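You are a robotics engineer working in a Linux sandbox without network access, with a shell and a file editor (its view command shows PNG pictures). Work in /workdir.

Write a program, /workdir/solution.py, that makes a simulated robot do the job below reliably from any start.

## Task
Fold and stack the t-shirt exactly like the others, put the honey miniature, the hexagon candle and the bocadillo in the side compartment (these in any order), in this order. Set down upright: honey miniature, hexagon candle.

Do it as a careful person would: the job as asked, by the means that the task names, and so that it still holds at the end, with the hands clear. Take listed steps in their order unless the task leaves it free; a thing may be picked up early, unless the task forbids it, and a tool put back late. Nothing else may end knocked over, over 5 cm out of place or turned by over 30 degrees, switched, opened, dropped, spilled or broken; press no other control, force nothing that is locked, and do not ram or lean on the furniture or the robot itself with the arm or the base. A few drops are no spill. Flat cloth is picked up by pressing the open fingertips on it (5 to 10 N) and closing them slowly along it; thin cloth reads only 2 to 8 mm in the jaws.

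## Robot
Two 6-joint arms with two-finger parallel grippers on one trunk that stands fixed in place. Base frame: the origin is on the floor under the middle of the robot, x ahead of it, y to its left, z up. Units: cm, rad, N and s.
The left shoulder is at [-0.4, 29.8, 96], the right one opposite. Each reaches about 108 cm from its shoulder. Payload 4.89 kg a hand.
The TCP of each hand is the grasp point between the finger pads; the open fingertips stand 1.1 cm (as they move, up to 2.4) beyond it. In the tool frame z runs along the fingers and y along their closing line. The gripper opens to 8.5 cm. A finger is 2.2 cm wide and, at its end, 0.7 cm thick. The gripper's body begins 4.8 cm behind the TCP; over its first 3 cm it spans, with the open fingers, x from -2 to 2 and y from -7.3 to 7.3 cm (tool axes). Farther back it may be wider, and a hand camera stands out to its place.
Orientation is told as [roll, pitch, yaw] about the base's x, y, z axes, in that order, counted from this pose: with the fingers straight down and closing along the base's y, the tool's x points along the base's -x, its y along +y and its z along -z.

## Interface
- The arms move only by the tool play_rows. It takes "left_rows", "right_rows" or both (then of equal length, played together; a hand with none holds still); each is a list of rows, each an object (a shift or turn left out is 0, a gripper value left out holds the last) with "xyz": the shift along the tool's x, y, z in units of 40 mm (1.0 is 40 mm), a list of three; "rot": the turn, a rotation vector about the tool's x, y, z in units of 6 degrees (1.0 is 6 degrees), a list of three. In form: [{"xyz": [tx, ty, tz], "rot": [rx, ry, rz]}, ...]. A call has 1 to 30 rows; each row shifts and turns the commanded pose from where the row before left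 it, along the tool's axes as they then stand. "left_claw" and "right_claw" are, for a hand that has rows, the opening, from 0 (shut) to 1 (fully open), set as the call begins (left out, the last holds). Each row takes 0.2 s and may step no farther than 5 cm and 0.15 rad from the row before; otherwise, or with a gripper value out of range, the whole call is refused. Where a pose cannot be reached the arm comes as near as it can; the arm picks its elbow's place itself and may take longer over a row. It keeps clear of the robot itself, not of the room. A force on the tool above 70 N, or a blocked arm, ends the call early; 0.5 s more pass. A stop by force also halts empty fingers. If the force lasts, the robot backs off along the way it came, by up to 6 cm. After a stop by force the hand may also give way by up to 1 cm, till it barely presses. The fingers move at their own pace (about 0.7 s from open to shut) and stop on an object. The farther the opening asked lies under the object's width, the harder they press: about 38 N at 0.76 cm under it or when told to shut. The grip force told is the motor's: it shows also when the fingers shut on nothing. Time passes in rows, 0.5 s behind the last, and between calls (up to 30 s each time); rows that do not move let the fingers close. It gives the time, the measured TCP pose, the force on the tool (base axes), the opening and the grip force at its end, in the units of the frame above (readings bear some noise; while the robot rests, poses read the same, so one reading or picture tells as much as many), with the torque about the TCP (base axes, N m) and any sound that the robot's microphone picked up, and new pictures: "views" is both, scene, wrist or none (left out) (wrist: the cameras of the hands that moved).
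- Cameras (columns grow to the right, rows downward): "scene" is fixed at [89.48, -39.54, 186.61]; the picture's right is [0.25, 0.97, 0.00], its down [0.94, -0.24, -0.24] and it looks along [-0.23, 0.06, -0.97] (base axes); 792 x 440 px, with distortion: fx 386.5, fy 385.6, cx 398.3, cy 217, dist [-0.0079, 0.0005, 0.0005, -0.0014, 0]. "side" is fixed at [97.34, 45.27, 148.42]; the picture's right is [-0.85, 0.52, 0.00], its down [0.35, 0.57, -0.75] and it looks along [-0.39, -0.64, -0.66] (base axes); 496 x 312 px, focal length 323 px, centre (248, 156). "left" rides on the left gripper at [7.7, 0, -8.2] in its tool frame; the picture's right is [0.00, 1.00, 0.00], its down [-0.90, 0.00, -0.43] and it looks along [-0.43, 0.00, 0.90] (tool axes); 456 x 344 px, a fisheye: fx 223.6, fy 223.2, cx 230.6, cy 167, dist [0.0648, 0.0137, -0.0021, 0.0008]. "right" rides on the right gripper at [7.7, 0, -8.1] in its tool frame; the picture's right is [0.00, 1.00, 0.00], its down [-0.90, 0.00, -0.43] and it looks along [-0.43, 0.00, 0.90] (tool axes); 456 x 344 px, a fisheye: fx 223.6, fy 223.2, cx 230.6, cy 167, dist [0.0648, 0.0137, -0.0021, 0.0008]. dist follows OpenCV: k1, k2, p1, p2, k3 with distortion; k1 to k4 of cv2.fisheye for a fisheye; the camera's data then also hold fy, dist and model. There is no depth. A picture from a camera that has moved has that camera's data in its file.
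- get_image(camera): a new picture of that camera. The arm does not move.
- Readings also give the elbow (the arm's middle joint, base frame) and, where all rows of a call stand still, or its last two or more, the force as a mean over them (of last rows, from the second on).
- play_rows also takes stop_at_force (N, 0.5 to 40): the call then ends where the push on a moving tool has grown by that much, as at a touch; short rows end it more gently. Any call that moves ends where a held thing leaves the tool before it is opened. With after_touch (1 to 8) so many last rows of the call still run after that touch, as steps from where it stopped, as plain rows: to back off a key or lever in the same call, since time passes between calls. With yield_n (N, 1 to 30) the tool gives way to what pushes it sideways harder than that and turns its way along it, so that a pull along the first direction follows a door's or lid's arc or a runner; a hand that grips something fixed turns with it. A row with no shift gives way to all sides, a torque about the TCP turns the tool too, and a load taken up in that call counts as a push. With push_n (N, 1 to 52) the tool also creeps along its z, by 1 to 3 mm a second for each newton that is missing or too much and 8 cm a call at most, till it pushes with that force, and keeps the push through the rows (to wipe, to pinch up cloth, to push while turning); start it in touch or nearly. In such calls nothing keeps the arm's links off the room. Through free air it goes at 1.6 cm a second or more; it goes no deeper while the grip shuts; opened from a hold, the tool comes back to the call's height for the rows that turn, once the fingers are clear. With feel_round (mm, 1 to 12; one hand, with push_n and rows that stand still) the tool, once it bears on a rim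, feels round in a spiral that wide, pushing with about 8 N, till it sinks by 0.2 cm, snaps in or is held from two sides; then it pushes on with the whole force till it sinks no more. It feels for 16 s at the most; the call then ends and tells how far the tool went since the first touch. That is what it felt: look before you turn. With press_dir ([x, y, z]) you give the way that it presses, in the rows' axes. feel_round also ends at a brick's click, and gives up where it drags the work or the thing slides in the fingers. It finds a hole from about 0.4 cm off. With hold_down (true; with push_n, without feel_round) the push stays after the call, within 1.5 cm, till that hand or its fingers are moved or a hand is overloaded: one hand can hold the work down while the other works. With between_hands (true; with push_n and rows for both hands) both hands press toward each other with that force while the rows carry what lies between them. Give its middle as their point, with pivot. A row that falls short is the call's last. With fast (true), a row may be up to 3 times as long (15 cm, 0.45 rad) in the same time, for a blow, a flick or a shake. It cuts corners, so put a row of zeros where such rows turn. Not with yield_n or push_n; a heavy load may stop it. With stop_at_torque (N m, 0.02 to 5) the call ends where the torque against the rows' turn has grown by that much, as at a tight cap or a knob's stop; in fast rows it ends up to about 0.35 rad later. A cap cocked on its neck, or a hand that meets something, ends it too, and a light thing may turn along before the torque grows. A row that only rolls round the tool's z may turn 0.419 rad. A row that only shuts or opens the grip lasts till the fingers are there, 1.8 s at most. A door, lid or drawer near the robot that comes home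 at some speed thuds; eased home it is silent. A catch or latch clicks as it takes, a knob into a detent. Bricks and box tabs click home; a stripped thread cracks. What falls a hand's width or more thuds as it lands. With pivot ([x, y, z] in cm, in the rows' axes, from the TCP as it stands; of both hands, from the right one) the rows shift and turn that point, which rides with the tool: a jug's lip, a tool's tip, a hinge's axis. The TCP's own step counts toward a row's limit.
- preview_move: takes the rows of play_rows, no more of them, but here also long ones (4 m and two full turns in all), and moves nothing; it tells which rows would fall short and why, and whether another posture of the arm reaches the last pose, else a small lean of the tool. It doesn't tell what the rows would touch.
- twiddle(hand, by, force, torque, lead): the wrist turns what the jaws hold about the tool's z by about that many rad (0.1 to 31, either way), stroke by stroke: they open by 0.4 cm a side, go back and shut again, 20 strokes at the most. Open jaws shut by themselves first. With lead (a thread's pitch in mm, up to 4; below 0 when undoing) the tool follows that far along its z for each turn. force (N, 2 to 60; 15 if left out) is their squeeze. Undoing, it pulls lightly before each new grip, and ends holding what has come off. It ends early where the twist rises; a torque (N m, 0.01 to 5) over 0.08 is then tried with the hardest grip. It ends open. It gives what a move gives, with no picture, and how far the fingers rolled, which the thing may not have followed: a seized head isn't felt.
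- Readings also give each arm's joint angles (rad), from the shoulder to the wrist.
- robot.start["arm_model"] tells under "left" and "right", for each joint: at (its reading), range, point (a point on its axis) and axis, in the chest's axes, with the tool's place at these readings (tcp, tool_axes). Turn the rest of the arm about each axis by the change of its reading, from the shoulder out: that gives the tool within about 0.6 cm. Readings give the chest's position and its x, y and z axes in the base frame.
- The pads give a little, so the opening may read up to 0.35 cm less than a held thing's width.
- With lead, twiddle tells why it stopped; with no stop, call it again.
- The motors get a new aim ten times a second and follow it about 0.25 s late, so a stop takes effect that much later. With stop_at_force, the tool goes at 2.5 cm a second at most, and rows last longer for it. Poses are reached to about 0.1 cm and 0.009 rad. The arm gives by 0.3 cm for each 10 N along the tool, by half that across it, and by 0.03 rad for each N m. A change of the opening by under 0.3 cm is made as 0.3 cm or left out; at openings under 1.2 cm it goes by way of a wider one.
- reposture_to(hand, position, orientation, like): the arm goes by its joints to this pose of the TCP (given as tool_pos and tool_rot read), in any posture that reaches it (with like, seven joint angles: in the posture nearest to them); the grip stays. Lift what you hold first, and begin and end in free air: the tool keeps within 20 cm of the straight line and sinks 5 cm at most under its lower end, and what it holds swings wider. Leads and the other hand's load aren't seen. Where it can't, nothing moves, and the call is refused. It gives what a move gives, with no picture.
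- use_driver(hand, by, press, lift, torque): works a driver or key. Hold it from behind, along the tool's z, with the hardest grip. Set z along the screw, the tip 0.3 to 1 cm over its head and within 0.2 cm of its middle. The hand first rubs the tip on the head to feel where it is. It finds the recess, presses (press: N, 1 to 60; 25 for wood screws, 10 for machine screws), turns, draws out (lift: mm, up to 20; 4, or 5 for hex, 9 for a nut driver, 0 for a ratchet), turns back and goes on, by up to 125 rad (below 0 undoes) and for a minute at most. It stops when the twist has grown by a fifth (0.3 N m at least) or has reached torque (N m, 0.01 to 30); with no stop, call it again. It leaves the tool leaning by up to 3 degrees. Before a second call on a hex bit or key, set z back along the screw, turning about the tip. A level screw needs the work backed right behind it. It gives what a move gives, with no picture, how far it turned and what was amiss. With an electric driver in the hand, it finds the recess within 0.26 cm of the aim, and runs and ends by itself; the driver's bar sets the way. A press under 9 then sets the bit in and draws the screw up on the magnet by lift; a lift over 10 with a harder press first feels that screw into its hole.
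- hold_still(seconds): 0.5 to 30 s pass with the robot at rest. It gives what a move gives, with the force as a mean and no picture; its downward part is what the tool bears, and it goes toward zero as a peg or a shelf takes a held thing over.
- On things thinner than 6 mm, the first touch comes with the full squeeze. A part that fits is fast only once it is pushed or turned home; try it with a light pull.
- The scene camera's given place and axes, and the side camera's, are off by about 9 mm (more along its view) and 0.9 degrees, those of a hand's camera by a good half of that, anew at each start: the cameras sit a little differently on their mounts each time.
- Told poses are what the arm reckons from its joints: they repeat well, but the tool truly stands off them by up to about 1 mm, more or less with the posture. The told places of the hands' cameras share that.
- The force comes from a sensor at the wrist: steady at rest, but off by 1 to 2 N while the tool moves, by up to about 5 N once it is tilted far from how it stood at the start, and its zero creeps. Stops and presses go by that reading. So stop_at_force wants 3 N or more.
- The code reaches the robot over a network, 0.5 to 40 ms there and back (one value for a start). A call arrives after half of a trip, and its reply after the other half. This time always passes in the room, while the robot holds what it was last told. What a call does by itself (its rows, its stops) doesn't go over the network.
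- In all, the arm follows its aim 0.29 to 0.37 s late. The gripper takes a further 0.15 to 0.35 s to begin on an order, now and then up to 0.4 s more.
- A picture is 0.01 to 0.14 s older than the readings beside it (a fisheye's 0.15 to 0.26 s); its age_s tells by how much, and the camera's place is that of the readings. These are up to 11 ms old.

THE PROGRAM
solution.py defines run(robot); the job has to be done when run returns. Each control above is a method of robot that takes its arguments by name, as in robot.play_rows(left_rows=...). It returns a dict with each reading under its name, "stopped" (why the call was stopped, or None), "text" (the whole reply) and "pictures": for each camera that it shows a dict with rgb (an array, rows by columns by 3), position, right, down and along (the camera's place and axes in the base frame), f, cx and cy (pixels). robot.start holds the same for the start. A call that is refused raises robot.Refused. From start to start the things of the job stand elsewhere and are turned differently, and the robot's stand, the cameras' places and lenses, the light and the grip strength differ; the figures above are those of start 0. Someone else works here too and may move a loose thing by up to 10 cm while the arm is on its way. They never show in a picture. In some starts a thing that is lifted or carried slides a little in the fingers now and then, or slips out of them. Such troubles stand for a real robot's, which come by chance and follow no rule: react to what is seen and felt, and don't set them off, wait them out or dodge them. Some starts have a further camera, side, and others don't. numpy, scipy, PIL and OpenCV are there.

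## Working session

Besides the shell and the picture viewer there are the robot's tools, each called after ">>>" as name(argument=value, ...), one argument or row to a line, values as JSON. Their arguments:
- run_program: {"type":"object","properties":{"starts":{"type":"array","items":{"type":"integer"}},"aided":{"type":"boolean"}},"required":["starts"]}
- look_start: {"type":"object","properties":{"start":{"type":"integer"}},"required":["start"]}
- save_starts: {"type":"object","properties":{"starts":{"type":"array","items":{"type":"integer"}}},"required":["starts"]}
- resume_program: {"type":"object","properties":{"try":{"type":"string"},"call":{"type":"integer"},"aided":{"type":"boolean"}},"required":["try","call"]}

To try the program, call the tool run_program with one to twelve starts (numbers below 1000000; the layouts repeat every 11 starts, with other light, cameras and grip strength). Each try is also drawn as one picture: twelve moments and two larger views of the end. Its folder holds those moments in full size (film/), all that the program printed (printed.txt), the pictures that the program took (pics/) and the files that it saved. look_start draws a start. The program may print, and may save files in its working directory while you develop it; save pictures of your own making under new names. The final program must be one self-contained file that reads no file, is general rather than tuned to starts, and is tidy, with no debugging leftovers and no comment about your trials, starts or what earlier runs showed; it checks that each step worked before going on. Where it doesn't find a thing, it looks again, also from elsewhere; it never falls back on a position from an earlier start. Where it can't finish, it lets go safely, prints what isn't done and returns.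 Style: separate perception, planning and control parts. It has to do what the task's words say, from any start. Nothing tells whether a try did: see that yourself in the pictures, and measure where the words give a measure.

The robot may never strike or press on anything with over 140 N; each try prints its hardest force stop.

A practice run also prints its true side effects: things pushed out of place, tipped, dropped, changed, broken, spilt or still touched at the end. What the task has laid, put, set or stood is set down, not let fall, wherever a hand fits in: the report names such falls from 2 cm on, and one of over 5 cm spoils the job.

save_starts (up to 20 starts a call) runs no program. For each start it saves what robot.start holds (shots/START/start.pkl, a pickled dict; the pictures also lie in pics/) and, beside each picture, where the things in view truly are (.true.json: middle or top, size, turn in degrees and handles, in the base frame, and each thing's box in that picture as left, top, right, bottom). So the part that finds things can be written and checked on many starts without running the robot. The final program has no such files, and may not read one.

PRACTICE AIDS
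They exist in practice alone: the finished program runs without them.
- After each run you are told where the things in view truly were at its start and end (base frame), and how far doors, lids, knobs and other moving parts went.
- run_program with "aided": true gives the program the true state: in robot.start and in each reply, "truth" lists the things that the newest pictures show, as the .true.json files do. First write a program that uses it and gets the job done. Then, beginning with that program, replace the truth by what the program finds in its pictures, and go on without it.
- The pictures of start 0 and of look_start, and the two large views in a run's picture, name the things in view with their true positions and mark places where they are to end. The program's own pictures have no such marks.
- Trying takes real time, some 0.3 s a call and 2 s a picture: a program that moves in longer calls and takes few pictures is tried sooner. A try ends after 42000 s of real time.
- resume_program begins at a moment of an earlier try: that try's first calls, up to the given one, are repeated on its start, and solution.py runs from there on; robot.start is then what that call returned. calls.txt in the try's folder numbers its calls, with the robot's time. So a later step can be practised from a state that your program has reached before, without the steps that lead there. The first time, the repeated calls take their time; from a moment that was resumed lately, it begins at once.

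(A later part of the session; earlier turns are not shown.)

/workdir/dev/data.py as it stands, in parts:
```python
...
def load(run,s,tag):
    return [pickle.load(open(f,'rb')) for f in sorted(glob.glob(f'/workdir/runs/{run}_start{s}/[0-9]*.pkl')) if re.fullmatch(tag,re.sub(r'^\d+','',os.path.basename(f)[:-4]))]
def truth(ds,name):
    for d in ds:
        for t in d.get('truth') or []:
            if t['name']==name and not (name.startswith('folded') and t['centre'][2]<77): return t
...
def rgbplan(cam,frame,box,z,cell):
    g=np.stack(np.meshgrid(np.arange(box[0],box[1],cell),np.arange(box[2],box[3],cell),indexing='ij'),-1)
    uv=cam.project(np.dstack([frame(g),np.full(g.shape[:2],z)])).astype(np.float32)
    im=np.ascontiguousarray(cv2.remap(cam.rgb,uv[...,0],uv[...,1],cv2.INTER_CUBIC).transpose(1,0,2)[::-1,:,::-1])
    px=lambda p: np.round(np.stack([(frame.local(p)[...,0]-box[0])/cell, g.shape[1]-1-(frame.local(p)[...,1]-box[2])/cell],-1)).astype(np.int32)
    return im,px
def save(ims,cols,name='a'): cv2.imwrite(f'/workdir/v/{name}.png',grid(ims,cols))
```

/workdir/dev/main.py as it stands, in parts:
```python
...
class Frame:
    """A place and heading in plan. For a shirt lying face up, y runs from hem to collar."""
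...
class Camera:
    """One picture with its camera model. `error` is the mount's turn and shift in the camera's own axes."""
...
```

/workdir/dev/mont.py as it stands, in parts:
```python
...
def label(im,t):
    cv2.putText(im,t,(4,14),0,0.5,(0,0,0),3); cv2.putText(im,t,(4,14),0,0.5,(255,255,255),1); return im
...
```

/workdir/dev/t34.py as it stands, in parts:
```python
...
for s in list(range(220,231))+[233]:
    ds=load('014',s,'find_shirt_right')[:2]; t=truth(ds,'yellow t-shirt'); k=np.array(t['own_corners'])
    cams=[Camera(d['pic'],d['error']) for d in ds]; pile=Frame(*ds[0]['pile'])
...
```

>>> run_program(
  starts=[330,331,332,333,334,335,336,337,338,339,340,343],
  aided=true,
)

```text
start 330: the program ran to its end; ended at 256 s after 189 calls; force stops 0; side effects: none; picture: runs/015_start330/film.png
truly, at the start (base frame, cm): yellow t-shirt middle [86.6, -64.5, 77.7], its own corners (two of the hem, then the upper outer ends) [[89.2, -62.2, 74.7], [85.8, -63.0, 74.6], [76.7, -61.2, 74.6], [94.3, -71.0, 75.0]], the middle of its top edge [84.5, -68.8, 74.7], 20% lying open; honey miniature middle [53.6, -21.0, 78.1], turned -67.0 degrees; side compartment top [58.3, 8.3, 75.1], turned 142.0 degrees; hexagon candle middle [56.5, -27.7, 77.8], turned -67.0 degrees; bocadillo middle [59.6, -34.9, 76.6], turned -67.0 degrees; folded yellow t-shirt middle [72.1, -2.6, 78.2], turned 142.0 degrees; gift hamper middle [68.3, 0.4, 76.3], turned 142.0 degrees; folded yellow t-shirt middle [72.2, -3.3, 76.1], turned 141.0 degrees; gift board middle [56.7, -28.1, 74.9], turned -67.0 degrees
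truly, at the end (base frame, cm): yellow t-shirt middle [73.0, -0.9, 80.4], its own corners (two of the hem, then the upper outer ends) [[68.1, -4.6, 79.8], [63.6, -5.6, 79.4], [72.7, -0.5, 80.9], [66.8, -1.4, 79.3]], the middle of its top edge [66.9, -11.1, 79.4], 29% lying open; honey miniature middle [63.4, 14.6, 77.9], turned -65.0 degrees; side compartment top [58.3, 8.3, 75.1], turned 142.0 degrees; hexagon candle middle [58.2, 8.0, 77.6], turned 51.0 degrees; bocadillo middle [53.1, 1.7, 76.4], turned 51.0 degrees
Setback with a gift: stopped in row 7 (right hand): the held thing left the tool; the commanded pose is now the measured one
Done.

start 331: the program ran to its end; ended at 165 s after 118 calls; force stops 0; side effects: none; picture: runs/015_start331/film.png
truly, at the start (base frame, cm): yellow t-shirt middle [95.2, -68.1, 77.7], its own corners (two of the hem, then the upper outer ends) [[97.3, -65.3, 74.7], [94.1, -66.7, 74.6], [84.8, -66.6, 74.6], [103.9, -73.1, 75.0]], the middle of its top edge [93.8, -72.6, 74.7], 19% lying open; honey miniature middle [57.5, -40.2, 78.1], turned 137.0 degrees; side compartment top [54.6, 1.3, 75.1], turned 120.0 degrees; hexagon candle middle [52.1, -35.3, 77.8], turned 137.0 degrees; bocadillo middle [46.3, -29.9, 76.6], turned 137.0 degrees; folded yellow t-shirt middle [63.5, -13.9, 78.2], turned 121.0 degrees; gift hamper middle [61.1, -9.7, 76.3], turned 120.0 degrees; folded yellow t-shirt middle [63.2, -13.7, 76.1], turned 120.0 degrees; gift board middle [51.8, -34.9, 74.9], turned 137.0 degrees
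truly, at the end (base frame, cm): yellow t-shirt middle [67.9, -16.9, 78.6], its own corners (two of the hem, then the upper outer ends) [[68.2, -30.5, 74.7], [53.6, -9.9, 79.6], [54.2, -2.0, 76.9], [77.1, -38.1, 74.7]], the middle of its top edge [57.7, -23.2, 79.4], 50% lying open; honey miniature middle [57.5, -40.2, 78.1], turned 137.0 degrees; side compartment top [54.6, 1.3, 75.1], turned 120.0 degrees; hexagon candle middle [52.1, -35.3, 77.8], turned 137.0 degrees; bocadillo middle [46.3, -29.9, 76.6], turned 137.0 degrees
Setback with the shirt: a pinch did not get the cloth alone
Setback with the shirt: dev limit
Not done: fold the t-shirt neatly onto its pile; put the honey miniature in the side compartment; put the hexagon candle in the side compartment; put the bocadillo in the side compartment

start 332: the program ran to its end; ended at 178 s after 114 calls; force stops 0; side effects: none; picture: runs/015_start332/film.png
truly, at the start (base frame, cm): yellow t-shirt middle [77.2, -4.7, 77.7], its own corners (two of the hem, then the upper outer ends) [[80.7, -4.3, 74.7], [77.5, -3.0, 74.6], [71.2, 3.8, 74.6], [79.7, -14.6, 75.0]], the middle of its top edge [73.0, -6.9, 74.7], 19% lying open; honey miniature middle [73.7, 45.1, 78.1], turned 86.0 degrees; side compartment top [97.6, 70.1, 75.1], turned 86.0 degrees; hexagon candle middle [74.2, 52.4, 77.8], turned 86.0 degrees; bocadillo middle [74.7, 60.3, 76.6], turned 86.0 degrees
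truly, at the end (base frame, cm): yellow t-shirt middle [102.2, -2.6, 75.2], its own corners (two of the hem, then the upper outer ends) [[99.8, 3.4, 74.7], [114.4, 20.9, 75.7], [84.5, 10.7, 74.6], [109.6, -25.7, 77.3]], the middle of its top edge [88.9, -14.2, 74.9], 66% lying open; honey miniature middle [73.7, 45.1, 78.1], turned 86.0 degrees; side compartment top [97.3, 70.0, 75.1], turned 86.0 degrees; hexagon candle middle [74.2, 52.4, 77.8], turned 86.0 degrees; bocadillo middle [74.7, 60.3, 76.6], turned 86.0 degrees
Setback with the shirt: it lies face down
Setback with the shirt: dev limit
Not done: fold the t-shirt neatly onto its pile; put the honey miniature in the side compartment; put the hexagon candle in the side compartment; put the bocadillo in the side compartment

start 333: the program ran to its end; ended at 138 s after 103 calls; force stops 0; side effects: none; picture: runs/015_start333/film.png
truly, at the start (base frame, cm): yellow t-shirt middle [82.4, -68.8, 77.7], its own corners (two of the hem, then the upper outer ends) [[85.0, -66.4, 74.7], [81.6, -67.3, 74.6], [72.4, -65.7, 74.6], [90.3, -75.2, 75.0]], the middle of its top edge [80.4, -73.1, 74.7], 19% lying open; honey miniature middle [43.4, -29.7, 78.1], turned -45.0 degrees; side compartment top [46.5, 2.8, 75.1], turned 146.0 degrees; hexagon candle middle [48.6, -34.9, 77.8], turned -45.0 degrees; bocadillo middle [54.2, -40.4, 76.6], turned -45.0 degrees; folded yellow t-shirt middle [61.0, -7.1, 78.2], turned 146.0 degrees; folded yellow t-shirt middle [61.2, -7.8, 76.1], turned 145.0 degrees; gift hamper middle [57.0, -4.4, 76.3], turned 146.0 degrees; gift board middle [49.0, -35.2, 74.9], turned -45.0 degrees
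truly, at the end (base frame, cm): yellow t-shirt middle [89.3, -34.9, 77.8], its own corners (two of the hem, then the upper outer ends) [[86.6, -27.3, 74.7], [86.8, -35.3, 74.6], [93.2, -31.1, 74.6], [94.0, -33.1, 80.3]], the middle of its top edge [94.6, -35.5, 75.9], 16% lying open; honey miniature middle [43.4, -29.7, 78.1], turned -45.0 degrees; side compartment top [46.5, 2.8, 75.1], turned 146.0 degrees; hexagon candle middle [48.6, -34.9, 77.8], turned -45.0 degrees; bocadillo middle [54.2, -40.4, 76.6], turned -45.0 degrees
Setback with the shirt: the lowest corner was not caught
Setback with the shirt: dev limit
Not done: fold the t-shirt neatly onto its pile; put the honey miniature in the side compartment; put the hexagon candle in the side compartment; put the bocadillo in the side compartment

start 334: the program ran to its end; ended at 172 s after 116 calls; force stops 0; side effects: none; picture: runs/015_start334/film.png
truly, at the start (base frame, cm): yellow t-shirt middle [90.0, -82.6, 77.7], its own corners (two of the hem, then the upper outer ends) [[92.7, -80.4, 74.7], [89.2, -81.1, 74.6], [80.2, -78.8, 74.6], [97.3, -89.6, 75.0]], the middle of its top edge [87.6, -86.8, 74.7], 19% lying open; honey miniature middle [51.3, -40.7, 78.1], turned 156.0 degrees; side compartment top [44.4, -5.0, 75.1], turned 142.0 degrees; hexagon candle middle [44.6, -37.7, 77.8], turned 156.0 degrees; bocadillo middle [37.4, -34.5, 76.6], turned 156.0 degrees; folded yellow t-shirt middle [58.4, -15.7, 78.2], turned 143.0 degrees; gift hamper middle [54.5, -12.8, 76.3], turned 142.0 degrees; folded yellow t-shirt middle [58.5, -16.5, 76.1], turned 142.0 degrees; gift board middle [44.2, -37.5, 74.9], turned 156.0 degrees
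truly, at the end (base frame, cm): yellow t-shirt middle [63.0, -14.2, 79.2], its own corners (two of the hem, then the upper outer ends) [[71.5, -25.8, 74.6], [49.4, -13.1, 79.7], [50.8, -8.3, 77.0], [80.0, -23.9, 75.6]], the middle of its top edge [57.7, -25.0, 79.4], 42% lying open; honey miniature middle [51.3, -40.7, 78.1], turned 156.0 degrees; side compartment top [44.4, -5.0, 75.1], turned 142.0 degrees; hexagon candle middle [44.6, -37.7, 77.8], turned 156.0 degrees; bocadillo middle [37.4, -34.5, 76.6], turned 156.0 degrees
Stopped: the controller broke the call off; the robot may have moved
Not done: fold the t-shirt neatly onto its pile; put the honey miniature in the side compartment; put the hexagon candle in the side compartment; put the bocadillo in the side compartment

start 335: the program ran to its end; ended at 236 s after 168 calls; force stops 0; side effects: none; picture: runs/015_start335/film.png
truly, at the start (base frame, cm): yellow t-shirt middle [91.8, -69.5, 77.7], its own corners (two of the hem, then the upper outer ends) [[94.5, -67.2, 74.7], [91.0, -67.9, 74.6], [82.0, -65.8, 74.6], [99.3, -76.2, 75.0]], the middle of its top edge [89.6, -73.7, 74.7], 19% lying open; honey miniature middle [49.8, -36.1, 78.1], turned 140.0 degrees; side compartment top [47.2, -3.6, 75.1], turned 150.0 degrees; hexagon candle middle [44.2, -31.5, 77.8], turned 140.0 degrees; bocadillo middle [38.1, -26.4, 76.6], turned 140.0 degrees; folded yellow t-shirt middle [62.5, -12.3, 78.2], turned 150.0 degrees; gift hamper middle [58.3, -10.0, 76.3], turned 150.0 degrees; folded yellow t-shirt middle [62.6, -12.9, 76.1], turned 150.0 degrees; gift board middle [43.8, -31.2, 74.9], turned 140.0 degrees
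truly, at the end (base frame, cm): yellow t-shirt middle [63.4, -10.5, 80.4], its own corners (two of the hem, then the upper outer ends) [[60.0, -15.2, 80.0], [57.3, -16.3, 79.7], [62.8, -13.3, 80.3], [57.7, -11.4, 79.3]], the middle of its top edge [58.8, -21.3, 79.4], 29% lying open; honey miniature middle [42.9, -10.9, 77.9], turned 140.0 degrees; side compartment top [47.2, -3.6, 75.1], turned 150.0 degrees; hexagon candle middle [47.1, -3.7, 77.6], turned -120.0 degrees; bocadillo middle [51.1, 3.2, 76.4], turned -120.0 degrees
Done.

start 336: the program ran to its end; ended at 261 s after 183 calls; force stops 0; side effects: none; picture: runs/015_start336/film.png
truly, at the start (base frame, cm): yellow t-shirt middle [95.2, -59.2, 77.7], its own corners (two of the hem, then the upper outer ends) [[98.2, -57.3, 74.7], [94.7, -57.5, 74.6], [86.1, -54.0, 74.6], [101.6, -67.0, 75.0]], the middle of its top edge [92.4, -63.0, 74.7], 19% lying open; honey miniature middle [54.6, -25.8, 78.1], turned 144.0 degrees; side compartment top [54.7, 8.9, 75.1], turned 125.0 degrees; hexagon candle middle [48.7, -21.5, 77.8], turned 144.0 degrees; bocadillo middle [42.4, -16.8, 76.6], turned 144.0 degrees; folded yellow t-shirt middle [64.8, -5.6, 78.2], turned 125.0 degrees; gift hamper middle [62.0, -1.6, 76.3], turned 125.0 degrees; folded yellow t-shirt middle [64.2, -5.2, 76.1], turned 124.0 degrees; gift board middle [48.3, -21.2, 74.9], turned 144.0 degrees
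truly, at the end (base frame, cm): yellow t-shirt middle [66.2, -4.6, 80.4], its own corners (two of the hem, then the upper outer ends) [[61.3, -8.8, 79.7], [56.3, -6.5, 79.4], [63.6, -7.2, 80.3], [60.6, -2.2, 79.3]], the middle of its top edge [57.5, -12.5, 79.4], 29% lying open; honey miniature middle [47.8, 4.0, 77.9], turned 148.0 degrees; side compartment top [54.7, 8.9, 75.1], turned 125.0 degrees; hexagon candle middle [54.7, 8.8, 77.6], turned -146.0 degrees; bocadillo middle [61.4, 13.5, 76.4], turned -145.0 degrees
Done.

start 337: the program ran to its end; ended at 145 s after 104 calls; force stops 0; side effects: none; picture: runs/015_start337/film.png
truly, at the start (base frame, cm): yellow t-shirt middle [91.1, -76.5, 77.7], its own corners (two of the hem, then the upper outer ends) [[93.5, -74.0, 74.7], [90.2, -75.1, 74.6], [81.0, -74.0, 74.6], [99.3, -82.4, 75.0]], the middle of its top edge [89.4, -81.0, 74.7], 19% lying open; honey miniature middle [43.2, -30.6, 78.1], turned -46.0 degrees; side compartment top [60.2, -2.5, 75.1], turned 113.0 degrees; hexagon candle middle [48.3, -35.8, 77.8], turned -46.0 degrees; bocadillo middle [53.8, -41.4, 76.6], turned -46.0 degrees; folded yellow t-shirt middle [67.1, -18.8, 78.2], turned 113.0 degrees; gift hamper middle [65.2, -14.4, 76.3], turned 113.0 degrees; folded yellow t-shirt middle [67.1, -19.0, 76.1], turned 112.0 degrees; gift board middle [48.6, -36.2, 74.9], turned -46.0 degrees
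truly, at the end (base frame, cm): yellow t-shirt middle [63.2, -4.5, 78.1], its own corners (two of the hem, then the upper outer ends) [[56.0, 14.4, 74.7], [42.2, -9.6, 74.7], [55.7, -20.8, 76.9], [80.1, 13.1, 76.3]], the middle of its top edge [62.6, -1.5, 75.8], 54% lying open; honey miniature middle [43.2, -30.6, 78.1], turned -46.0 degrees; side compartment top [60.9, -2.4, 75.1], turned 114.0 degrees; hexagon candle middle [48.3, -35.8, 77.8], turned -46.0 degrees; bocadillo middle [53.8, -41.4, 76.6], turned -46.0 degrees
Setback with the shirt: its shoulders do not lie flat
Setback with the shirt: a pinch did not get the cloth alone
Not done: fold the t-shirt neatly onto its pile; put the honey miniature in the side compartment; put the hexagon candle in the side compartment; put the bocadillo in the side compartment

start 338: the program ran to its end; ended at 260 s after 177 calls; force stops 0; side effects: none; picture: runs/015_start338/film.png
truly, at the start (base frame, cm): yellow t-shirt middle [88.8, -81.0, 77.7], its own corners (two of the hem, then the upper outer ends) [[89.8, -77.6, 74.7], [87.3, -80.1, 74.6], [78.6, -83.4, 74.6], [98.8, -82.4, 75.0]], the middle of its top edge [89.3, -85.7, 74.7], 19% lying open; honey miniature middle [38.6, -35.9, 78.1], turned 117.0 degrees; side compartment top [56.9, -7.0, 75.1], turned 124.0 degrees; hexagon candle middle [35.3, -29.4, 77.8], turned 117.0 degrees; bocadillo middle [31.7, -22.3, 76.6], turned 117.0 degrees; gift board middle [35.1, -28.9, 74.9], turned 117.0 degrees; gift hamper middle [64.0, -17.7, 76.3], turned 124.0 degrees; folded yellow t-shirt middle [66.7, -21.7, 78.2], turned 124.0 degrees; folded yellow t-shirt middle [66.1, -21.4, 76.1], turned 123.0 degrees
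truly, at the end (base frame, cm): yellow t-shirt middle [77.5, -56.7, 76.6], its own corners (two of the hem, then the upper outer ends) [[66.2, -40.6, 75.7], [81.9, -45.0, 74.8], [72.1, -53.2, 75.1], [79.4, -64.7, 74.7]], the middle of its top edge [79.1, -71.1, 74.6], 31% lying open; honey miniature middle [38.6, -35.9, 78.1], turned 117.0 degrees; side compartment top [56.9, -7.1, 75.1], turned 124.0 degrees; hexagon candle middle [35.3, -29.4, 77.8], turned 117.0 degrees; bocadillo middle [31.7, -22.3, 76.6], turned 117.0 degrees
Setback with the shirt: its shoulders do not lie flat
Not done: fold the t-shirt neatly onto its pile; put the honey miniature in the side compartment; put the hexagon candle in the side compartment; put the bocadillo in the side compartment

start 339: the program ran to its end; ended at 186 s after 137 calls; force stops 0; side effects: none; picture: runs/015_start339/film.png
truly, at the start (base frame, cm): yellow t-shirt middle [86.4, -62.8, 77.7], its own corners (two of the hem, then the upper outer ends) [[89.0, -60.5, 74.7], [85.6, -61.2, 74.6], [76.5, -59.2, 74.6], [93.9, -69.5, 75.0]], the middle of its top edge [84.2, -67.0, 74.7], 20% lying open; honey miniature middle [59.5, -38.9, 78.1], turned 135.0 degrees; side compartment top [52.8, -1.6, 75.1], turned 141.0 degrees; hexagon candle middle [54.3, -33.8, 77.8], turned 135.0 degrees; bocadillo middle [48.7, -28.2, 76.6], turned 135.0 degrees; folded yellow t-shirt middle [66.5, -12.7, 78.2], turned 141.0 degrees; gift hamper middle [62.7, -9.7, 76.3], turned 141.0 degrees; folded yellow t-shirt middle [66.5, -13.4, 76.1], turned 140.0 degrees; gift board middle [54.0, -33.4, 74.9], turned 135.0 degrees
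truly, at the end (base frame, cm): yellow t-shirt middle [97.5, -27.0, 75.3], its own corners (two of the hem, then the upper outer ends) [[87.5, -21.5, 77.6], [102.5, -0.4, 76.5], [78.4, -21.2, 75.4], [104.4, -47.0, 75.7]], the middle of its top edge [92.2, -42.8, 74.7], 59% lying open; honey miniature middle [59.5, -38.9, 78.1], turned 135.0 degrees; side compartment top [52.8, -1.6, 75.1], turned 141.0 degrees; hexagon candle middle [54.3, -33.8, 77.8], turned 135.0 degrees; bocadillo middle [48.7, -28.2, 76.6], turned 135.0 degrees
Setback with the shirt: the cloth slipped out
Setback with the shirt: its shoulders are out of reach
Not done: fold the t-shirt neatly onto its pile; put the honey miniature in the side compartment; put the hexagon candle in the side compartment; put the bocadillo in the side compartment

start 340: the program ran to its end; ended at 232 s after 163 calls; force stops 0; side effects: none; picture: runs/015_start340/film.png
truly, at the start (base frame, cm): yellow t-shirt middle [96.4, -67.8, 77.7], its own corners (two of the hem, then the upper outer ends) [[99.4, -66.0, 74.7], [95.9, -66.2, 74.6], [87.3, -62.8, 74.6], [102.9, -75.6, 75.0]], the middle of its top edge [93.6, -71.6, 74.7], 20% lying open; honey miniature middle [45.2, -28.2, 78.1], turned -14.0 degrees; side compartment top [66.3, 3.9, 75.1], turned 129.0 degrees; hexagon candle middle [52.3, -29.9, 77.8], turned -14.0 degrees; bocadillo middle [60.0, -31.8, 76.6], turned -14.0 degrees; gift board middle [52.8, -30.1, 74.9], turned -14.0 degrees
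truly, at the end (base frame, cm): yellow t-shirt middle [64.0, 0.3, 77.2], its own corners (two of the hem, then the upper outer ends) [[61.4, 5.4, 75.3], [77.1, 23.3, 74.7], [45.7, 13.7, 74.8], [70.0, -25.2, 77.4]], the middle of its top edge [51.4, -9.8, 74.7], 63% lying open; honey miniature middle [45.2, -28.2, 78.1], turned -14.0 degrees; side compartment top [66.3, 3.9, 75.1], turned 129.0 degrees; hexagon candle middle [52.3, -29.9, 77.8], turned -14.0 degrees; bocadillo middle [60.0, -31.8, 76.6], turned -14.0 degrees
Setback with the shirt: the cloth slipped out
Setback with the shirt: its shoulders are out of reach
Not done: fold the t-shirt neatly onto its pile; put the honey miniature in the side compartment; put the hexagon candle in the side compartment; put the bocadillo in the side compartment

start 343: the program ran to its end; ended at 219 s after 143 calls; force stops 0; side effects: none; picture: runs/015_start343/film.png
truly, at the start (base frame, cm): yellow t-shirt middle [77.2, -4.7, 77.7], its own corners (two of the hem, then the upper outer ends) [[80.7, -4.3, 74.7], [77.5, -3.0, 74.6], [71.2, 3.8, 74.6], [79.7, -14.6, 75.0]], the middle of its top edge [73.0, -6.9, 74.7], 19% lying open; honey miniature middle [73.7, 45.1, 78.1], turned 86.0 degrees; side compartment top [97.6, 70.1, 75.1], turned 86.0 degrees; hexagon candle middle [74.2, 52.4, 77.8], turned 86.0 degrees; bocadillo middle [74.7, 60.3, 76.6], turned 86.0 degrees; gift board middle [74.2, 52.9, 74.9], turned 86.0 degrees
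truly, at the end (base frame, cm): yellow t-shirt middle [102.0, -4.1, 75.3], its own corners (two of the hem, then the upper outer ends) [[90.1, -3.9, 75.1], [103.4, -26.2, 74.7], [83.6, -15.8, 74.6], [115.4, 20.5, 75.5]], the middle of its top edge [93.2, 8.7, 74.7], 57% lying open; honey miniature middle [73.7, 45.1, 78.1], turned 86.0 degrees; side compartment top [97.3, 70.0, 75.1], turned 86.0 degrees; hexagon candle middle [74.2, 52.4, 77.8], turned 86.0 degrees; bocadillo middle [74.7, 60.3, 76.6], turned 86.0 degrees
Setback with the shirt: a pinch did not get the cloth alone
Setback with the shirt: it lies face down
Not done: fold the t-shirt neatly onto its pile; put the honey miniature in the side compartment; put the hexagon candle in the side compartment; put the bocadillo in the side compartment
```

```bash
cd /workdir; cd runs; for s in 331 334 333 332; do echo "== $s"; sed -n '/> take_up/,$p' 015_start$s/log.txt | grep -v "grasp\|fit_gift\|_carry\|  stretch\|calibrate\|fit_hamper\|find_shirt\|spot_\|_grip\|put_down\|] >" | cut -c1-175 | sed 's/ r[0-9]*\]/]/; s/  */ /g'; done
```

```text
== 331
#56 [69s] press L[ 43.9 41.96 130.46] F[ 0.4 -0.4 -0.2] w8.51 R[102.63 -72.03 77.1 ] F[0.2 0.4 4.2] w4.0
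#57 [75s] pinch L[ 43.89 41.98 130.46] F[ 0.1 -0.2 -0.2] w8.51 R[102.71 -71.95 77.22] F[1.2 2. 5.7] w0.4
#59 [82s] < take_up right L[ 42.66 12.06 113.24] F[ 1.2 -1.6 3.8] w8.51 R[ 65.82 -20.82 155.78] F[0.1 0.7 0.9] w0.35
#69 [89s] lowest_point [ 71.81 -16.19 105.4 ] cpu0.0
#69 [89s] catch_pose [ 72.4 -18.31 106.8 -1.3 0.43 -1.51] cpu0.0
#71 [97s] catch_lowest L[ 71.78 -15.93 106.83] F[ 1.2 -1.7 2.8] w0.53 R[ 65.74 -20.85 155.79] F[0.1 1.3 1.1] w0.35
#71 [97s] < _catch_lowest None L[ 71.78 -15.93 106.83] F[ 1.2 -1.7 2.8] w0.53 R[ 65.74 -20.85 155.79] F[0.1 1.3 1.1] w0.35
#76 [105s] span 51.0
#83 [114s] fit_collar (F(106.9,-13.4,227.9) 0.242 True) cpu0.2
#83 [114s] < lay_out F(106.9,-13.4,227.9) L[ 62.91 2.39 108.39] F[ 0.4 -0.8 0.7] w8.51 R[ 73.79 -39.37 114.47] F[ 0.1 0.1 -0.2] w8.51
#83 [114s] shoulder_pinches {l:(14.5 [ 69.96 -32.71 74.82 -0.73 0.29 -0.13]) r:(14.5 [ 91.49 -52.14 74.6 2.41 -0.01 0.14])} cpu0.0
#85 [119s] press L[ 69.25 -32.39 77.22] F[ 0. -0.4 3. ] w2.97 R[ 91.45 -52.34 77.11] F[-0.2 0.3 2.7] w3.04
#86 [120s] press L[ 69.24 -32.39 77.21] F[ 0.3 -0.4 6.3] w2.97 R[ 91.46 -52.33 77.1 ] F[-1.2 0.7 6.1] w3.04
#87 [122s] pinch L[ 69.27 -32.36 77.21] F[ 0.9 -0.6 7.3] w0.0 R[ 91.46 -52.33 77.1 ] F[-1.2 0.7 6. ] w3.04
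#88 [123s] pinch L[ 69.27 -32.36 77.21] F[ 0.9 -0.6 7.2] w0.0 R[ 91.46 -52.38 77.1 ] F[-0.5 0.4 5.8] w0.24
#92 [128s] press L[ 69.53 -32.11 77.21] F[ 0.3 -0.5 3.1] w2.99 R[ 91.46 -52.38 77.1 ] F[-0.6 0.3 5.9] w0.24
#93 [128s] press L[ 69.53 -32.11 77.2 ] F[ 0.2 -0.2 6.9] w2.99 R[ 91.46 -52.38 77.1 ] F[-0.3 0.4 5.8] w0.24
#94 [130s] pinch L[ 69.58 -32.08 77.2 ] F[ 0.1 -0.7 6.7] w0.29 R[ 91.46 -52.38 77.1 ] F[-0.5 0.4 5.8] w0.24
#95 [133s] < take_shoulders ({l:[14.5 38.42] r:[-14.5 38.42]} {l:1.33e-15 r:1.33e-15}) L[ 75.74 -24.15 118.47] F[ 0.9 -1.2 2.1] w0.29 R[ 97.09 -44.94 118.61] F[0.4 0
#98 [138s] span 31.0
#104 [147s] < lay_double None L[ 49.81 -10.99 94.23] F[1.5 0.6 3.8] w2.49 R[ 67.45 -38.96 94.24] F[-0.3 0.5 1.4] w2.53
#110 [153s] press L[69.25 -6.18 81.83] F[-1. 0.6 4.4] w5.57 R[ 56.84 -13.99 81.81] F[0.1 0. 4.9] w5.57
#111 [154s] press L[69.25 -6.18 81.83] F[-1.4 0.5 4.7] w5.57 R[ 56.81 -13.96 81.74] F[-0.2 0.2 9.8] w5.61
#112 [156s] pinch L[69.36 -6.23 82.17] F[-1.8 -0.5 12.6] w0.97 R[ 56.81 -13.96 81.74] F[0.3 0.6 9.6] w5.61
#113 [159s] pinch L[69.35 -6.22 82.17] F[-1.1 -0.5 12. ] w0.92 R[ 56.76 -13.94 82.11] F[-3.4 3.7 16.8] w0.68
#115 [162s] < SETBACK fold_sides a pinch did not get the cloth alone L[69.21 -6.23 91.53] F[-0.3 -0.2 -2.4] w2.53 R[ 56.8 -14.06 91.43] F[-0.3 0. -0.2] w2.53
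#115 [162s] < SETBACK take_up dev limit L[69.21 -6.23 91.53] F[-0.3 -0.2 -2.4] w2.53 R[ 56.8 -14.06 91.43] F[-0.3 0. -0.2] w2.53
#118 [165s] end
== 334
#56 [68s] press L[ 44.06 42.05 130.38] F[0.1 0.1 0.2] w8.53 R[ 96.72 -88.1 77.11] F[-0.8 -0.8 4.9] w4.03
#57 [74s] pinch L[ 44.03 42.08 130.38] F[ 0. 0.2 -0.1] w8.53 R[ 96.77 -88.05 77.25] F[0.5 0.3 5.7] w0.44
#59 [81s] < take_up right L[ 42.65 12.03 113.22] F[ 4. -0.3 -0.3] w8.53 R[ 65.74 -20.74 155.69] F[ 0.6 -1.7 -0.6] w0.36
#69 [89s] lowest_point [ 73.36 -20.4 106.2 ] cpu0.0
#69 [89s] catch_pose [ 74.32 -22.38 107.6 -1.12 0.68 -1.42] cpu0.0
#71 [97s] catch_lowest L[ 73.23 -20.21 107.65] F[ 6. -0.6 -0.5] w0.23 R[ 65.75 -20.76 155.67] F[ 0.3 -1.6 -0.5] w0.36
#71 [97s] < _catch_lowest None L[ 73.23 -20.21 107.65] F[ 6. -0.6 -0.5] w0.23 R[ 65.75 -20.76 155.67] F[ 0.3 -1.6 -0.5] w0.36
#74 [103s] span 48.0
#81 [112s] fit_collar (F(111.5,-9.3,224.9) 0.191 True) cpu0.2
#81 [112s] < lay_out F(111.5,-9.3,224.9) L[ 64.62 4.39 108.32] F[ 1.1 -0.2 -0.4] w8.53 R[ 77.01 -36.82 114.39] F[-0.1 0. 0.2] w8.48
#81 [112s] shoulder_pinches {l:(14.5 [ 73.54 -26.66 74.71 -0.79 0.21 -0.07]) r:(14.5 [ 94.02 -47.19 74.6 2.36 0. 0.14])} cpu0.0
#83 [117s] press L[ 73. -26.5 77.09] F[ 0.3 -0.4 0.3] w3.04 R[ 94.04 -47.44 77.09] F[-0.2 0.8 2.3] w2.96
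#84 [118s] press L[ 72.99 -26.5 77.09] F[-0.1 0.5 4.4] w3.04 R[ 94.04 -47.44 77.09] F[-0.4 0.4 4.2] w2.96
#85 [119s] pinch L[ 73.01 -26.5 77.1 ] F[ 0. -0.5 5. ] w0.0 R[ 94.04 -47.44 77.09] F[-0.5 0.6 4.2] w2.96
#86 [120s] pinch L[ 73.01 -26.49 77.1 ] F[ 0.1 -0.6 5.2] w0.0 R[ 94.08 -47.45 77.07] F[0.5 1.1 4.8] w0.21
#90 [125s] press L[ 73.24 -26.23 77.09] F[ 0.2 -0.4 0.3] w3.0 R[ 94.08 -47.46 77.07] F[0.4 0.8 5.1] w0.21
#91 [126s] press L[ 73.26 -26.23 77.09] F[ 0.4 -0.3 4.6] w3.0 R[ 94.08 -47.46 77.07] F[0.3 0.9 4.9] w0.21
#92 [132s] pinch L[ 73.35 -26.22 77.08] F[-0.2 0.3 2.8] w0.32 R[ 94.08 -47.46 77.07] F[0.5 0.7 4.9] w0.21
#93 [135s] < take_shoulders ({l:[14.5 38.42] r:[-14.5 38.42]} {l:8.88e-16 r:1.33e-15}) L[ 79.66 -18.59 118.47] F[ 1.7 -0.6 -0.7] w0.32 R[ 99.79 -40.43 118.42] F[-0.1 
#96 [140s] span 31.0
#102 [149s] < lay_double None L[ 44.41 -18.03 94.12] F[-1.8 -0.8 -0.5] w2.52 R[ 71.04 -37.78 94.15] F[ 0.7 -0.3 0.2] w2.48
#108 [156s] press L[60.64 -5.74 81.76] F[1.1 0.5 6.9] w5.56 R[ 51.99 -17.43 81.75] F[-0.5 0. 7.4] w5.65
#109 [158s] pinch L[60.77 -5.83 82.1 ] F[ 1.7 -1.5 12.2] w0.67 R[ 51.99 -17.47 81.76] F[-0.1 1.3 6.6] w5.61
#115 [172s] end
== 333
#56 [69s] press L[ 43.89 42.01 130.48] F[-0.3 0.6 0.1] w8.53 R[ 90.46 -74.28 76.93] F[-1.4 1.1 7.8] w4.03
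#57 [71s] pinch L[ 43.88 42.02 130.48] F[-0.1 0.6 -0.1] w8.53 R[ 90.47 -74.23 77.09] F[ 0. 0.6 10.5] w0.36
#59 [78s] < take_up right L[ 42.66 12.05 113.24] F[-0.4 0.8 -0.1] w8.53 R[ 65.78 -20.82 155.73] F[-2.6 1.7 1.7] w0.36
#69 [86s] lowest_point [ 63.79 -17.65 114.6 ] cpu0.0
#69 [86s] catch_pose [ 64.2 -19.81 116. -1.38 0.3 -1.54] cpu0.0
#71 [90s] catch_lowest L[ 63.76 -17.36 116. ] F[ 0. 1. -0.2] w0.0 R[ 65.75 -20.83 155.73] F[-2.1 1.7 1.9] w0.36
#81 [103s] lowest_point [ 63.09 -16.83 114.6 ] cpu0.0
#81 [103s] catch_pose [ 63.51 -18.99 116.5 -1.38 0.3 -1.54] cpu0.0
#83 [107s] catch_lowest L[ 63.12 -16.55 116.56] F[-0.5 1.7 -0.4] w0.0 R[ 65.72 -20.82 155.69] F[-2.3 1.6 2.5] w0.36
#93 [119s] lowest_point [ 63.14 -17.2 114.6 ] cpu0.0
#93 [119s] catch_pose [ 63.33 -19.39 117.1 -1.48 0.14 -1.56] cpu0.0
#95 [123s] catch_lowest L[ 63.16 -16.88 117.16] F[-0.8 1.3 -0.2] w0.0 R[ 65.75 -20.84 155.72] F[-2.8 1.6 2.5] w0.36
#97 [127s] < SETBACK _catch_lowest the lowest corner was not caught L[ 61.95 -2.91 113.12] F[-0.4 1.2 0.1] w8.53 R[ 65.78 -20.79 155.71] F[-2.3 2.5 2.8] w0.36
#97 [127s] < SETBACK take_up dev limit L[ 61.95 -2.91 113.12] F[-0.4 1.2 0.1] w8.53 R[ 65.78 -20.79 155.71] F[-2.3 2.5 2.8] w0.36
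#103 [138s] end
== 332
#56 [73s] press L[ 43.98 42.03 130.47] F[ 0. 0.4 -0.2] w8.51 R[ 80.43 -13.79 77.03] F[-0.5 -1.6 11.6] w4.09
#57 [76s] pinch L[ 43.98 42.04 130.47] F[-0.2 0.5 -0.1] w8.51 R[ 80.6 -13.76 77.22] F[ 2.1 1.2 11.5] w0.36
#59 [83s] < take_up right L[ 42.68 12.05 113.26] F[ 0.9 -1.5 0.8] w8.51 R[ 65.96 -20.77 155.71] F[-2.3 0.2 -2.2] w0.36
#66 [94s] slide L[93.99 75.14 78.66] F[0. 0.4 0.5] w0.59 R[ 65.95 -20.78 155.7 ] F[-2.7 0.8 -1.9] w0.36
#70 [107s] < _slide None L[64.74 30. 90.67] F[ 0.4 0.5 -0.2] w2.41 R[ 65.95 -20.76 155.69] F[-2.5 0.3 -1.5] w0.36
#82 [119s] lowest_point [ 71.06 -25.06 109. ] cpu0.0
#82 [119s] catch_pose [ 73.1 -25.88 110.4 -0.38 1.46 -0.58] cpu0.0
#84 [126s] catch_lowest L[ 70.91 -24.99 110.35] F[ 1.3 -3.2 0.7] w0.2 R[ 65.95 -20.78 155.7 ] F[-2.3 0.3 -1.5] w0.36
#84 [126s] < _catch_lowest None L[ 70.91 -24.99 110.35] F[ 1.3 -3.2 0.7] w0.2 R[ 65.95 -20.78 155.7 ] F[-2.3 0.3 -1.5] w0.36
#88 [134s] span 49.5
#95 [144s] fit_collar (F(114.5,8.3,199.4) 0.54 False) cpu0.3
#97 [147s] fit_collar (F(109.1,17.0,226.3) 0.526 False) cpu0.1
#97 [147s] < SETBACK lay_out it lies face down L[ 61.64 22.23 108.32] F[ 0.6 -0.1 0.3] w8.48 R[ 85.54 -7.95 114.32] F[-0.6 0.8 -0.1] w8.48
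#97 [147s] < SETBACK take_up dev limit L[ 61.64 22.23 108.32] F[ 0.6 -0.1 0.3] w8.48 R[ 85.54 -7.95 114.32] F[-0.6 0.8 -0.1] w8.48
#103 [160s] slide L[65.11 30.18 78.68] F[ 0.5 -1.3 1. ] w0.59 R[ 35.15 -61.95 114.55] F[0. 0.1 0.4] w8.51
#107 [172s] < _slide None L[93.95 75.09 90.72] F[ 0.1 -0.2 -0.5] w2.41 R[ 35.17 -61.97 114.53] F[-0.1 0.5 0.7] w8.51
#114 [178s] end
```

```bash
cd /workdir/runs; tail -12 015_start334/calls.txt; cat 015_start334/printed.txt; for s in 336 337 338 339 340 343; do echo "== $s"; sed -n '/> take_up/,$p' 015_start$s/log.txt | grep -v "grasp\|fit_gift\|_carry\|  stretch\|calibrate\|fit_hamper\|find_shirt\|spot_\|_grip\|put_down\|] >\|  press\|catch_pose\|touch\|_pat\|< _catch\|slide" | sed 's/ r[0-9]*\]/]/; s/  */ /g; s/ F\[[^]]*\]//g; s/ cpu.*//' | cut -c1-150 ; done
```

```text
104 149.2 s get_image
105 152.5 s play_rows
106 152.5 s get_image
107 154.8 s play_rows
108 155.7 s play_rows
109 158.2 s play_rows
110 165.9 s play_rows
111 167.3 s play_rows
112 168.6 s play_rows
113 171.5 s play_rows
114 171.5 s get_image
115 171.5 s get_image
Stopped: the controller broke the call off; the robot may have moved
Not done: fold the t-shirt neatly onto its pile; put the honey miniature in the side compartment; put the hexagon candle in the side compartment; put the bocadillo in the side compartment
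== 336
#57 [69s] pinch L[ 43.92 42.02 130.44] w8.53 R[101.87 -65.14 77.33] w0.31
#59 [76s] < take_up right L[ 42.66 12.02 113.22] w8.53 R[ 65.78 -20.84 155.79] w0.31
#69 [84s] lowest_point [ 69.82 -20.4 107.4 ]
#71 [90s] catch_lowest L[ 69.78 -20.13 108.81] w0.25 R[ 65.77 -20.86 155.79] w0.31
#75 [102s] < _change_heights None L[ 65.8 20.78 155.75] w0.25 R[ 41.36 10.74 107.28] w8.53
#85 [110s] lowest_point [ 62.18 16.75 109.8 ]
#87 [115s] catch_lowest L[ 65.81 20.77 155.75] w0.25 R[ 62.03 16.49 111.27] w0.25
#90 [121s] span 48.0
#97 [130s] fit_collar (F(108.0,-9.2,231.6) 0.27 True)
#97 [130s] < lay_out F(108.0,-9.2,231.6) L[ 63.12 5.68 108.37] w8.53 R[ 74.99 -36.01 114.51] w8.53
#97 [130s] shoulder_pinches {l:(14.5 [ 72.34 -30.79 74.82 -0.67 0.3 -0.11]) r:(14.5 [ 95.06 -48.82 74.49 2.47 0.06 0.08])}
#101 [137s] pinch L[ 71.68 -30.5 77.31] w0.25 R[ 94.89 -48.94 77.06] w3.01
#102 [138s] pinch L[ 71.68 -30.5 77.31] w0.25 R[ 94.95 -48.87 77.09] w0.19
#103 [141s] < take_shoulders ({l:[14.5 38.42] r:[-14.5 38.42]} {l:1.33e-15 r:4.44e-16}) L[ 77.3 -22.11 118.71] w0.25 R[ 99.93 -41.08 118.49] w0.19
#105 [145s] span 30.0
#111 [156s] < lay_double None L[51.13 -4.09 94.36] w2.51 R[ 69.9 -30.09 94.43] w2.51
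#119 [169s] pinch L[70.32 3.25 82.35] w0.59 R[58.46 -5.33 81.88] w5.55
#120 [175s] pinch L[70.32 3.26 82.35] w0.59 R[58.56 -5.39 82.14] w0.81
#124 [178s] span 13.4
#136 [196s] < fold_sides None L[76.67 -5.73 89.62] w3.01 R[ 63.39 -15.37 89.71] w2.94
#138 [199s] judge_fold (1.3 0.946)
#183 [261s] end
== 337
#57 [72s] pinch L[ 43.94 42.01 130.53] w8.53 R[ 80.28 -74.28 77.15] w0.48
#59 [78s] < take_up right L[ 42.68 12.04 113.25] w8.53 R[ 65.82 -20.88 155.78] w0.43
#69 [86s] lowest_point [ 67.67 -25.1 114.6 ]
#71 [93s] catch_lowest L[ 67.43 -24.97 116.03] w0.28 R[ 65.84 -20.86 155.82] w0.43
#73 [98s] span 46.5
#80 [107s] fit_collar (F(85.2,7.4,229.8) 0.761 False)
#82 [111s] fit_collar (F(93.8,-2.5,206.6) 0.724 False)
#82 [111s] < SETBACK lay_out its shoulders do not lie flat L[ 40.06 38.07 108.41] w8.48 R[ 45.21 0.57 114.54] w8.53
#89 [127s] !! pinch stopped in row 1 (right hand): the held thing left the tool; the commanded pose is now the measured one L[ 40.07 38.05 108.4 ] w8.
#89 [127s] pinch L[ 40.07 38.05 108.4 ] w8.48 R[ 52.97 -28.23 76.86] w0.0
#94 [134s] pinch L[ 40.05 38.05 108.41] w8.48 R[ 53.27 -27.58 76.86] w0.0
#99 [141s] pinch L[ 40.05 38.05 108.41] w8.48 R[ 53.67 -26.96 76.87] w0.0
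#101 [144s] < SETBACK take_up a pinch did not get the cloth alone L[ 40.07 38.03 108.41] w8.48 R[ 53.67 -26.97 86.59] w2.48
#104 [145s] end
== 338
#57 [76s] pinch L[ 43.82 42.09 130.35] w8.51 R[ 97.83 -80.34 77.35] w0.45
#59 [83s] < take_up right L[ 42.59 12.1 113.2 ] w8.51 R[ 65.8 -20.7 155.71] w0.45
#69 [91s] lowest_point [ 71.94 -19.36 107. ]
#71 [99s] catch_lowest L[ 71.75 -19.07 108.48] w0.29 R[ 65.83 -20.72 155.71] w0.45
#75 [106s] span 49.5
#82 [115s] fit_collar (F(94.7,-29.0,215.4) 0.209 True)
#82 [115s] < lay_out F(94.7,-29.0,215.4) L[ 52.58 -5.45 108.35] w8.48 R[ 55.62 -48.57 114.39] w8.48
#82 [115s] shoulder_pinches {l:(14.5 [ 54.46 -39.89 74.71 -0.95 0.2 -0.11]) r:(14.5 [ 71.27 -63.52 74.6 2.19 0.02 0.14])}
#86 [121s] pinch L[ 54.06 -39.61 77.27] w0.19 R[ 71.31 -63.82 77.16] w3.07
#87 [123s] pinch L[ 54.06 -39.62 77.26] w0.19 R[ 71.32 -63.84 77.16] w0.19
#88 [126s] < take_shoulders ({l:[14.5 38.42] r:[-14.5 38.42]} {l:1.33e-15 r:8.88e-16}) L[ 61.71 -33.16 118.54] w0.19 R[ 79.4 -57.96 118.81] w0.19
#92 [131s] span 32.0
#98 [141s] < lay_double None L[ 52.31 -19.04 94.27] w2.53 R[ 71.75 -47.15 94.18] w2.53
#106 [151s] pinch L[ 72.56 -14.41 82.24] w0.56 R[ 60.57 -22.63 81.81] w5.63
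#107 [154s] pinch L[ 72.57 -14.4 82.24] w0.56 R[ 60.57 -22.52 82.18] w0.67
#112 [159s] span 14.2
#124 [178s] < fold_sides None L[ 76.36 -23.07 89.58] w2.96 R[ 65.1 -31.54 89.49] w3.01
#126 [181s] judge_fold (2.7 0.292)
#133 [197s] pinch L[ 50.64 21. 108.43] w8.51 R[ 61.96 -31.37 81.85] w0.48
#135 [203s] < take_up right L[ 42.6 12.04 113.3 ] w8.51 R[ 65.49 -20.61 155.75] w0.29
#145 [211s] lowest_point [ 67.26 -14.78 113. ]
#147 [215s] catch_lowest L[ 67.27 -14.46 114.46] w0.24 R[ 65.48 -20.61 155.74] w0.29
#151 [226s] < _change_heights None L[ 65.71 20.85 155.87] w0.24 R[ 41.09 10.72 107.04] w8.51
#161 [233s] lowest_point [ 67.68 23.3 111. ]
#163 [239s] catch_lowest L[ 65.72 20.82 155.87] w0.24 R[ 67.23 23.29 112.31] w0.32
#165 [245s] span 46.5
#172 [255s] fit_collar (F(114.2,-51.5,185.3) 1.06 False)
#174 [257s] fit_collar (F(50.4,8.1,298.0) 1.23 False)
#174 [257s] < SETBACK lay_out its shoulders do not lie flat L[ 52.68 -5.46 108.45] w8.51 R[ 66.38 -41.99 114.5 ] w8.51
#177 [260s] end
== 339
#57 [70s] pinch L[ 43.95 42. 130.42] w8.51 R[ 94.59 -67.87 77.14] w0.42
#59 [77s] < take_up right L[ 42.67 12.08 113.21] w8.51 R[ 65.66 -20.77 155.77] w0.42
#69 [85s] lowest_point [ 72.11 -21.12 107.4 ]
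#71 [89s] catch_lowest L[ 72.08 -20.89 108.84] w0.23 R[ 65.66 -20.8 155.75] w0.42
#74 [94s] span 48.0
#81 [103s] fit_collar (F(116.5,-11.9,222.4) 0.251 True)
#81 [103s] < lay_out F(116.5,-11.9,222.4) L[ 66.67 3.94 108.4 ] w8.51 R[ 80.01 -36.83 114.45] w8.51
#81 [103s] shoulder_pinches {l:(14.5 [ 77.78 -27.53 74.93 -0.83 0.34 -0.23]) r:(14.5 [ 97.34 -48.95 74.6 2.31 0.14 -0.01])}
#85 [110s] pinch L[ 77.1 -26.99 77.26] w0.19 R[ 97.04 -48.89 77.13] w3.04
#86 [112s] pinch L[ 77.1 -26.99 77.26] w0.19 R[ 97.07 -48.88 77.12] w0.23
#87 [115s] < take_shoulders ({l:[14.5 38.42] r:[-14.5 38.42]} {l:8.88e-16 r:4.44e-16}) L[ 83.81 -19.79 118.37] w0.19 R[103.12 -42.15 118.31] w0.23
#91 [121s] span 31.0
#94 [124s] < SETBACK lay_double the cloth slipped out L[ 67.29 3.13 100.4 ] w2.51 R[ 91.76 -16.87 100.43] w0.23
#96 [132s] < take_up right L[ 42.61 12. 113.22] w8.51 R[ 65.69 -20.81 155.77] w0.23
#106 [140s] lowest_point [ 72.81 -13.59 109.4 ]
#108 [144s] catch_lowest L[ 72.71 -13.4 110.87] w0.23 R[ 65.69 -20.83 155.81] w0.23
#112 [155s] < _change_heights None L[ 65.75 20.79 155.84] w0.23 R[ 41.18 10.62 107.25] w8.51
#122 [162s] lowest_point [ 61.59 13.26 111. ]
#124 [168s] catch_lowest L[ 65.76 20.76 155.84] w0.23 R[ 61.37 13.03 112.46] w0.19
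#127 [173s] span 48.0
#134 [182s] fit_collar (F(117.1,-7.4,234.1) 0.291 True)
#134 [182s] < lay_out F(117.1,-7.4,234.1) L[ 66.69 3.95 108.5 ] w8.51 R[ 80.05 -36.88 114.59] w8.51
#134 [182s] shoulder_pinches None
#134 [182s] < SETBACK take_shoulders its shoulders are out of reach L[ 66.69 3.95 108.5 ] w8.51 R[ 80.05 -36.88 114.59] w8.51
#137 [186s] end
== 340
#57 [71s] pinch L[ 44. 42.02 130.46] w8.53 R[101.96 -74.6 77.35] w0.27
#59 [78s] < take_up right L[ 42.64 12.07 113.26] w8.53 R[ 65.85 -20.73 155.78] w0.24
#69 [86s] lowest_point [ 73.16 -20.15 105.8 ]
#71 [94s] catch_lowest L[ 73.09 -19.89 107.28] w0.27 R[ 65.85 -20.74 155.79] w0.24
#74 [100s] span 48.0
#81 [109s] fit_collar (F(86.5,11.8,211.0) 0.225 True)
#81 [109s] < lay_out F(86.5,11.8,211.0) L[ 41.74 37.78 108.36] w8.53 R[ 46.63 -11.35 114.46] w8.53
#81 [109s] shoulder_pinches {l:(14.5 [45.54 4.09 74.6 -1.03 0.14 -0.03]) r:(14.5 [ 60.47 -20.77 74.6 2.11 0.03 0.14])}
#85 [116s] pinch L[45.26 4.17 77.12] w0.2 R[ 60.43 -21.1 77.16] w2.96
#86 [117s] pinch L[45.26 4.16 77.12] w0.2 R[ 60.46 -21.1 77.16] w0.2
#87 [120s] < take_shoulders ({l:[14.5 38.42] r:[-14.5 38.42]} {l:8.88e-16 r:1.33e-15}) L[ 53.79 9.37 118.79] w0.17 R[ 68.94 -15.99 118.95] w0.2
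#91 [126s] span 32.0
#97 [135s] < lay_double None L[62.87 -8.81 94.35] w2.48 R[ 84.89 -34.91 94.36] w2.48
#105 [146s] pinch L[82. -0.88 82.14] w0.48 R[ 70.89 -10.28 81.9 ] w5.58
#106 [149s] pinch L[81.99 -0.86 82.14] w0.48 R[ 70.97 -10.37 82.28] w0.44
#112 [159s] pinch L[82. -0.85 82.14] w0.48 R[71.51 -9.9 82.25] w0.71
#117 [164s] span 12.7
#120 [168s] < SETBACK fold_sides the cloth slipped out L[ 91.01 -12.81 99.67] w0.44 R[ 81.21 -22.52 99.97] w2.48
#122 [176s] < take_up left L[ 65.77 20.78 155.86] w0.37 R[ 42.74 -12.04 113.3 ] w8.53
#132 [184s] lowest_point [ 69.46 17.64 122.6 ]
#134 [189s] catch_lowest L[ 65.75 20.82 155.88] w0.37 R[ 69.42 17.42 124.06] w0.31
#138 [200s] < _change_heights None L[ 41.3 -10.61 107.39] w8.53 R[ 65.9 -20.7 155.84] w0.27
#148 [208s] lowest_point [ 61.3 -19.58 111. ]
#150 [214s] catch_lowest L[ 61.12 -19.3 112.53] w0.24 R[ 65.89 -20.71 155.84] w0.27
#153 [220s] span 48.0
#160 [229s] fit_collar (F(85.4,16.4,217.6) 0.363 True)
#160 [229s] < lay_out F(85.4,16.4,217.6) L[ 41.77 37.88 108.48] w8.53 R[ 46.6 -11.36 114.51] w8.53
#160 [229s] shoulder_pinches None
#160 [229s] < SETBACK take_shoulders its shoulders are out of reach L[ 41.77 37.88 108.48] w8.53 R[ 46.6 -11.36 114.51] w8.53
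#163 [232s] end
== 343
#57 [77s] pinch L[ 43.93 42.04 130.51] w8.5 R[77.54 -5.09 78.01] w0.91
#59 [81s] < SETBACK take_up a pinch did not get the cloth alone L[ 44.02 42.01 130.45] w8.5 R[77.28 -5.16 86.53] w2.52
#71 [95s] pinch L[ 43.97 42. 130.47] w8.5 R[70.53 4.82 77.24] w0.45
#73 [102s] < take_up right L[ 42.63 12.06 113.23] w8.5 R[ 65.92 -20.8 155.64] w0.45
#96 [137s] lowest_point [ 65.03 -15.93 113.8 ]
#98 [146s] catch_lowest L[ 64.89 -15.81 115.08] w0.38 R[ 65.88 -20.85 155.67] w0.45
#102 [158s] < _change_heights None L[ 65.86 20.65 155.7 ] w0.32 R[ 41.29 10.58 107.16] w8.5
#112 [165s] lowest_point [ 69.75 20.41 111.4 ]
#114 [171s] catch_lowest L[ 65.86 20.63 155.7 ] w0.32 R[ 69.4 20.3 112.75] w0.24
#117 [177s] span 48.0
#124 [186s] fit_collar (F(62.4,-15.6,26.4) 0.58 False)
#126 [189s] fit_collar (F(123.4,-5.1,184.0) 0.54 False)
#126 [189s] < SETBACK lay_out it lies face down L[ 60.81 22.65 108.33] w8.5 R[ 84.24 -7.74 114.31] w8.5
#143 [219s] end
```

```bash
cd /workdir/dev; cat > lay.py <<'E'
"""lay.py run starts : plan views of lay-outs"""
import sys; from main import *; from data import *
run=sys.argv[1]; ims=[]
for s in sys.argv[2:]:
    last=None
    for d in load(run,s,'lay_out_right'):
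        if last is not None and d['state']['clock']-last<6: continue
        last=d['state']['clock']; cam=Camera(d['pic'],d['error']); t=truth([d],'yellow t-shirt'); k=np.array(t['own_corners']+[t['neck']])
        F=Frame(k[4,:2],np.radians(225)); im,px=rgbplan(cam,F,(-36,36,-48,18),TABLE_Z+.3,.21)
        for i,p in enumerate(k): cv2.putText(im,str(i),tuple(px(p)+[-3,4]),0,.45,(255,0,0),1)
        ims.append(label(im,f'{s} {last:.0f}s'))
save(ims,int(os.environ.get('COLS',5)))
E
python lay.py 015 330 331 332 334 335 336 337 338 339 340 343
```

```text
(no output)
```

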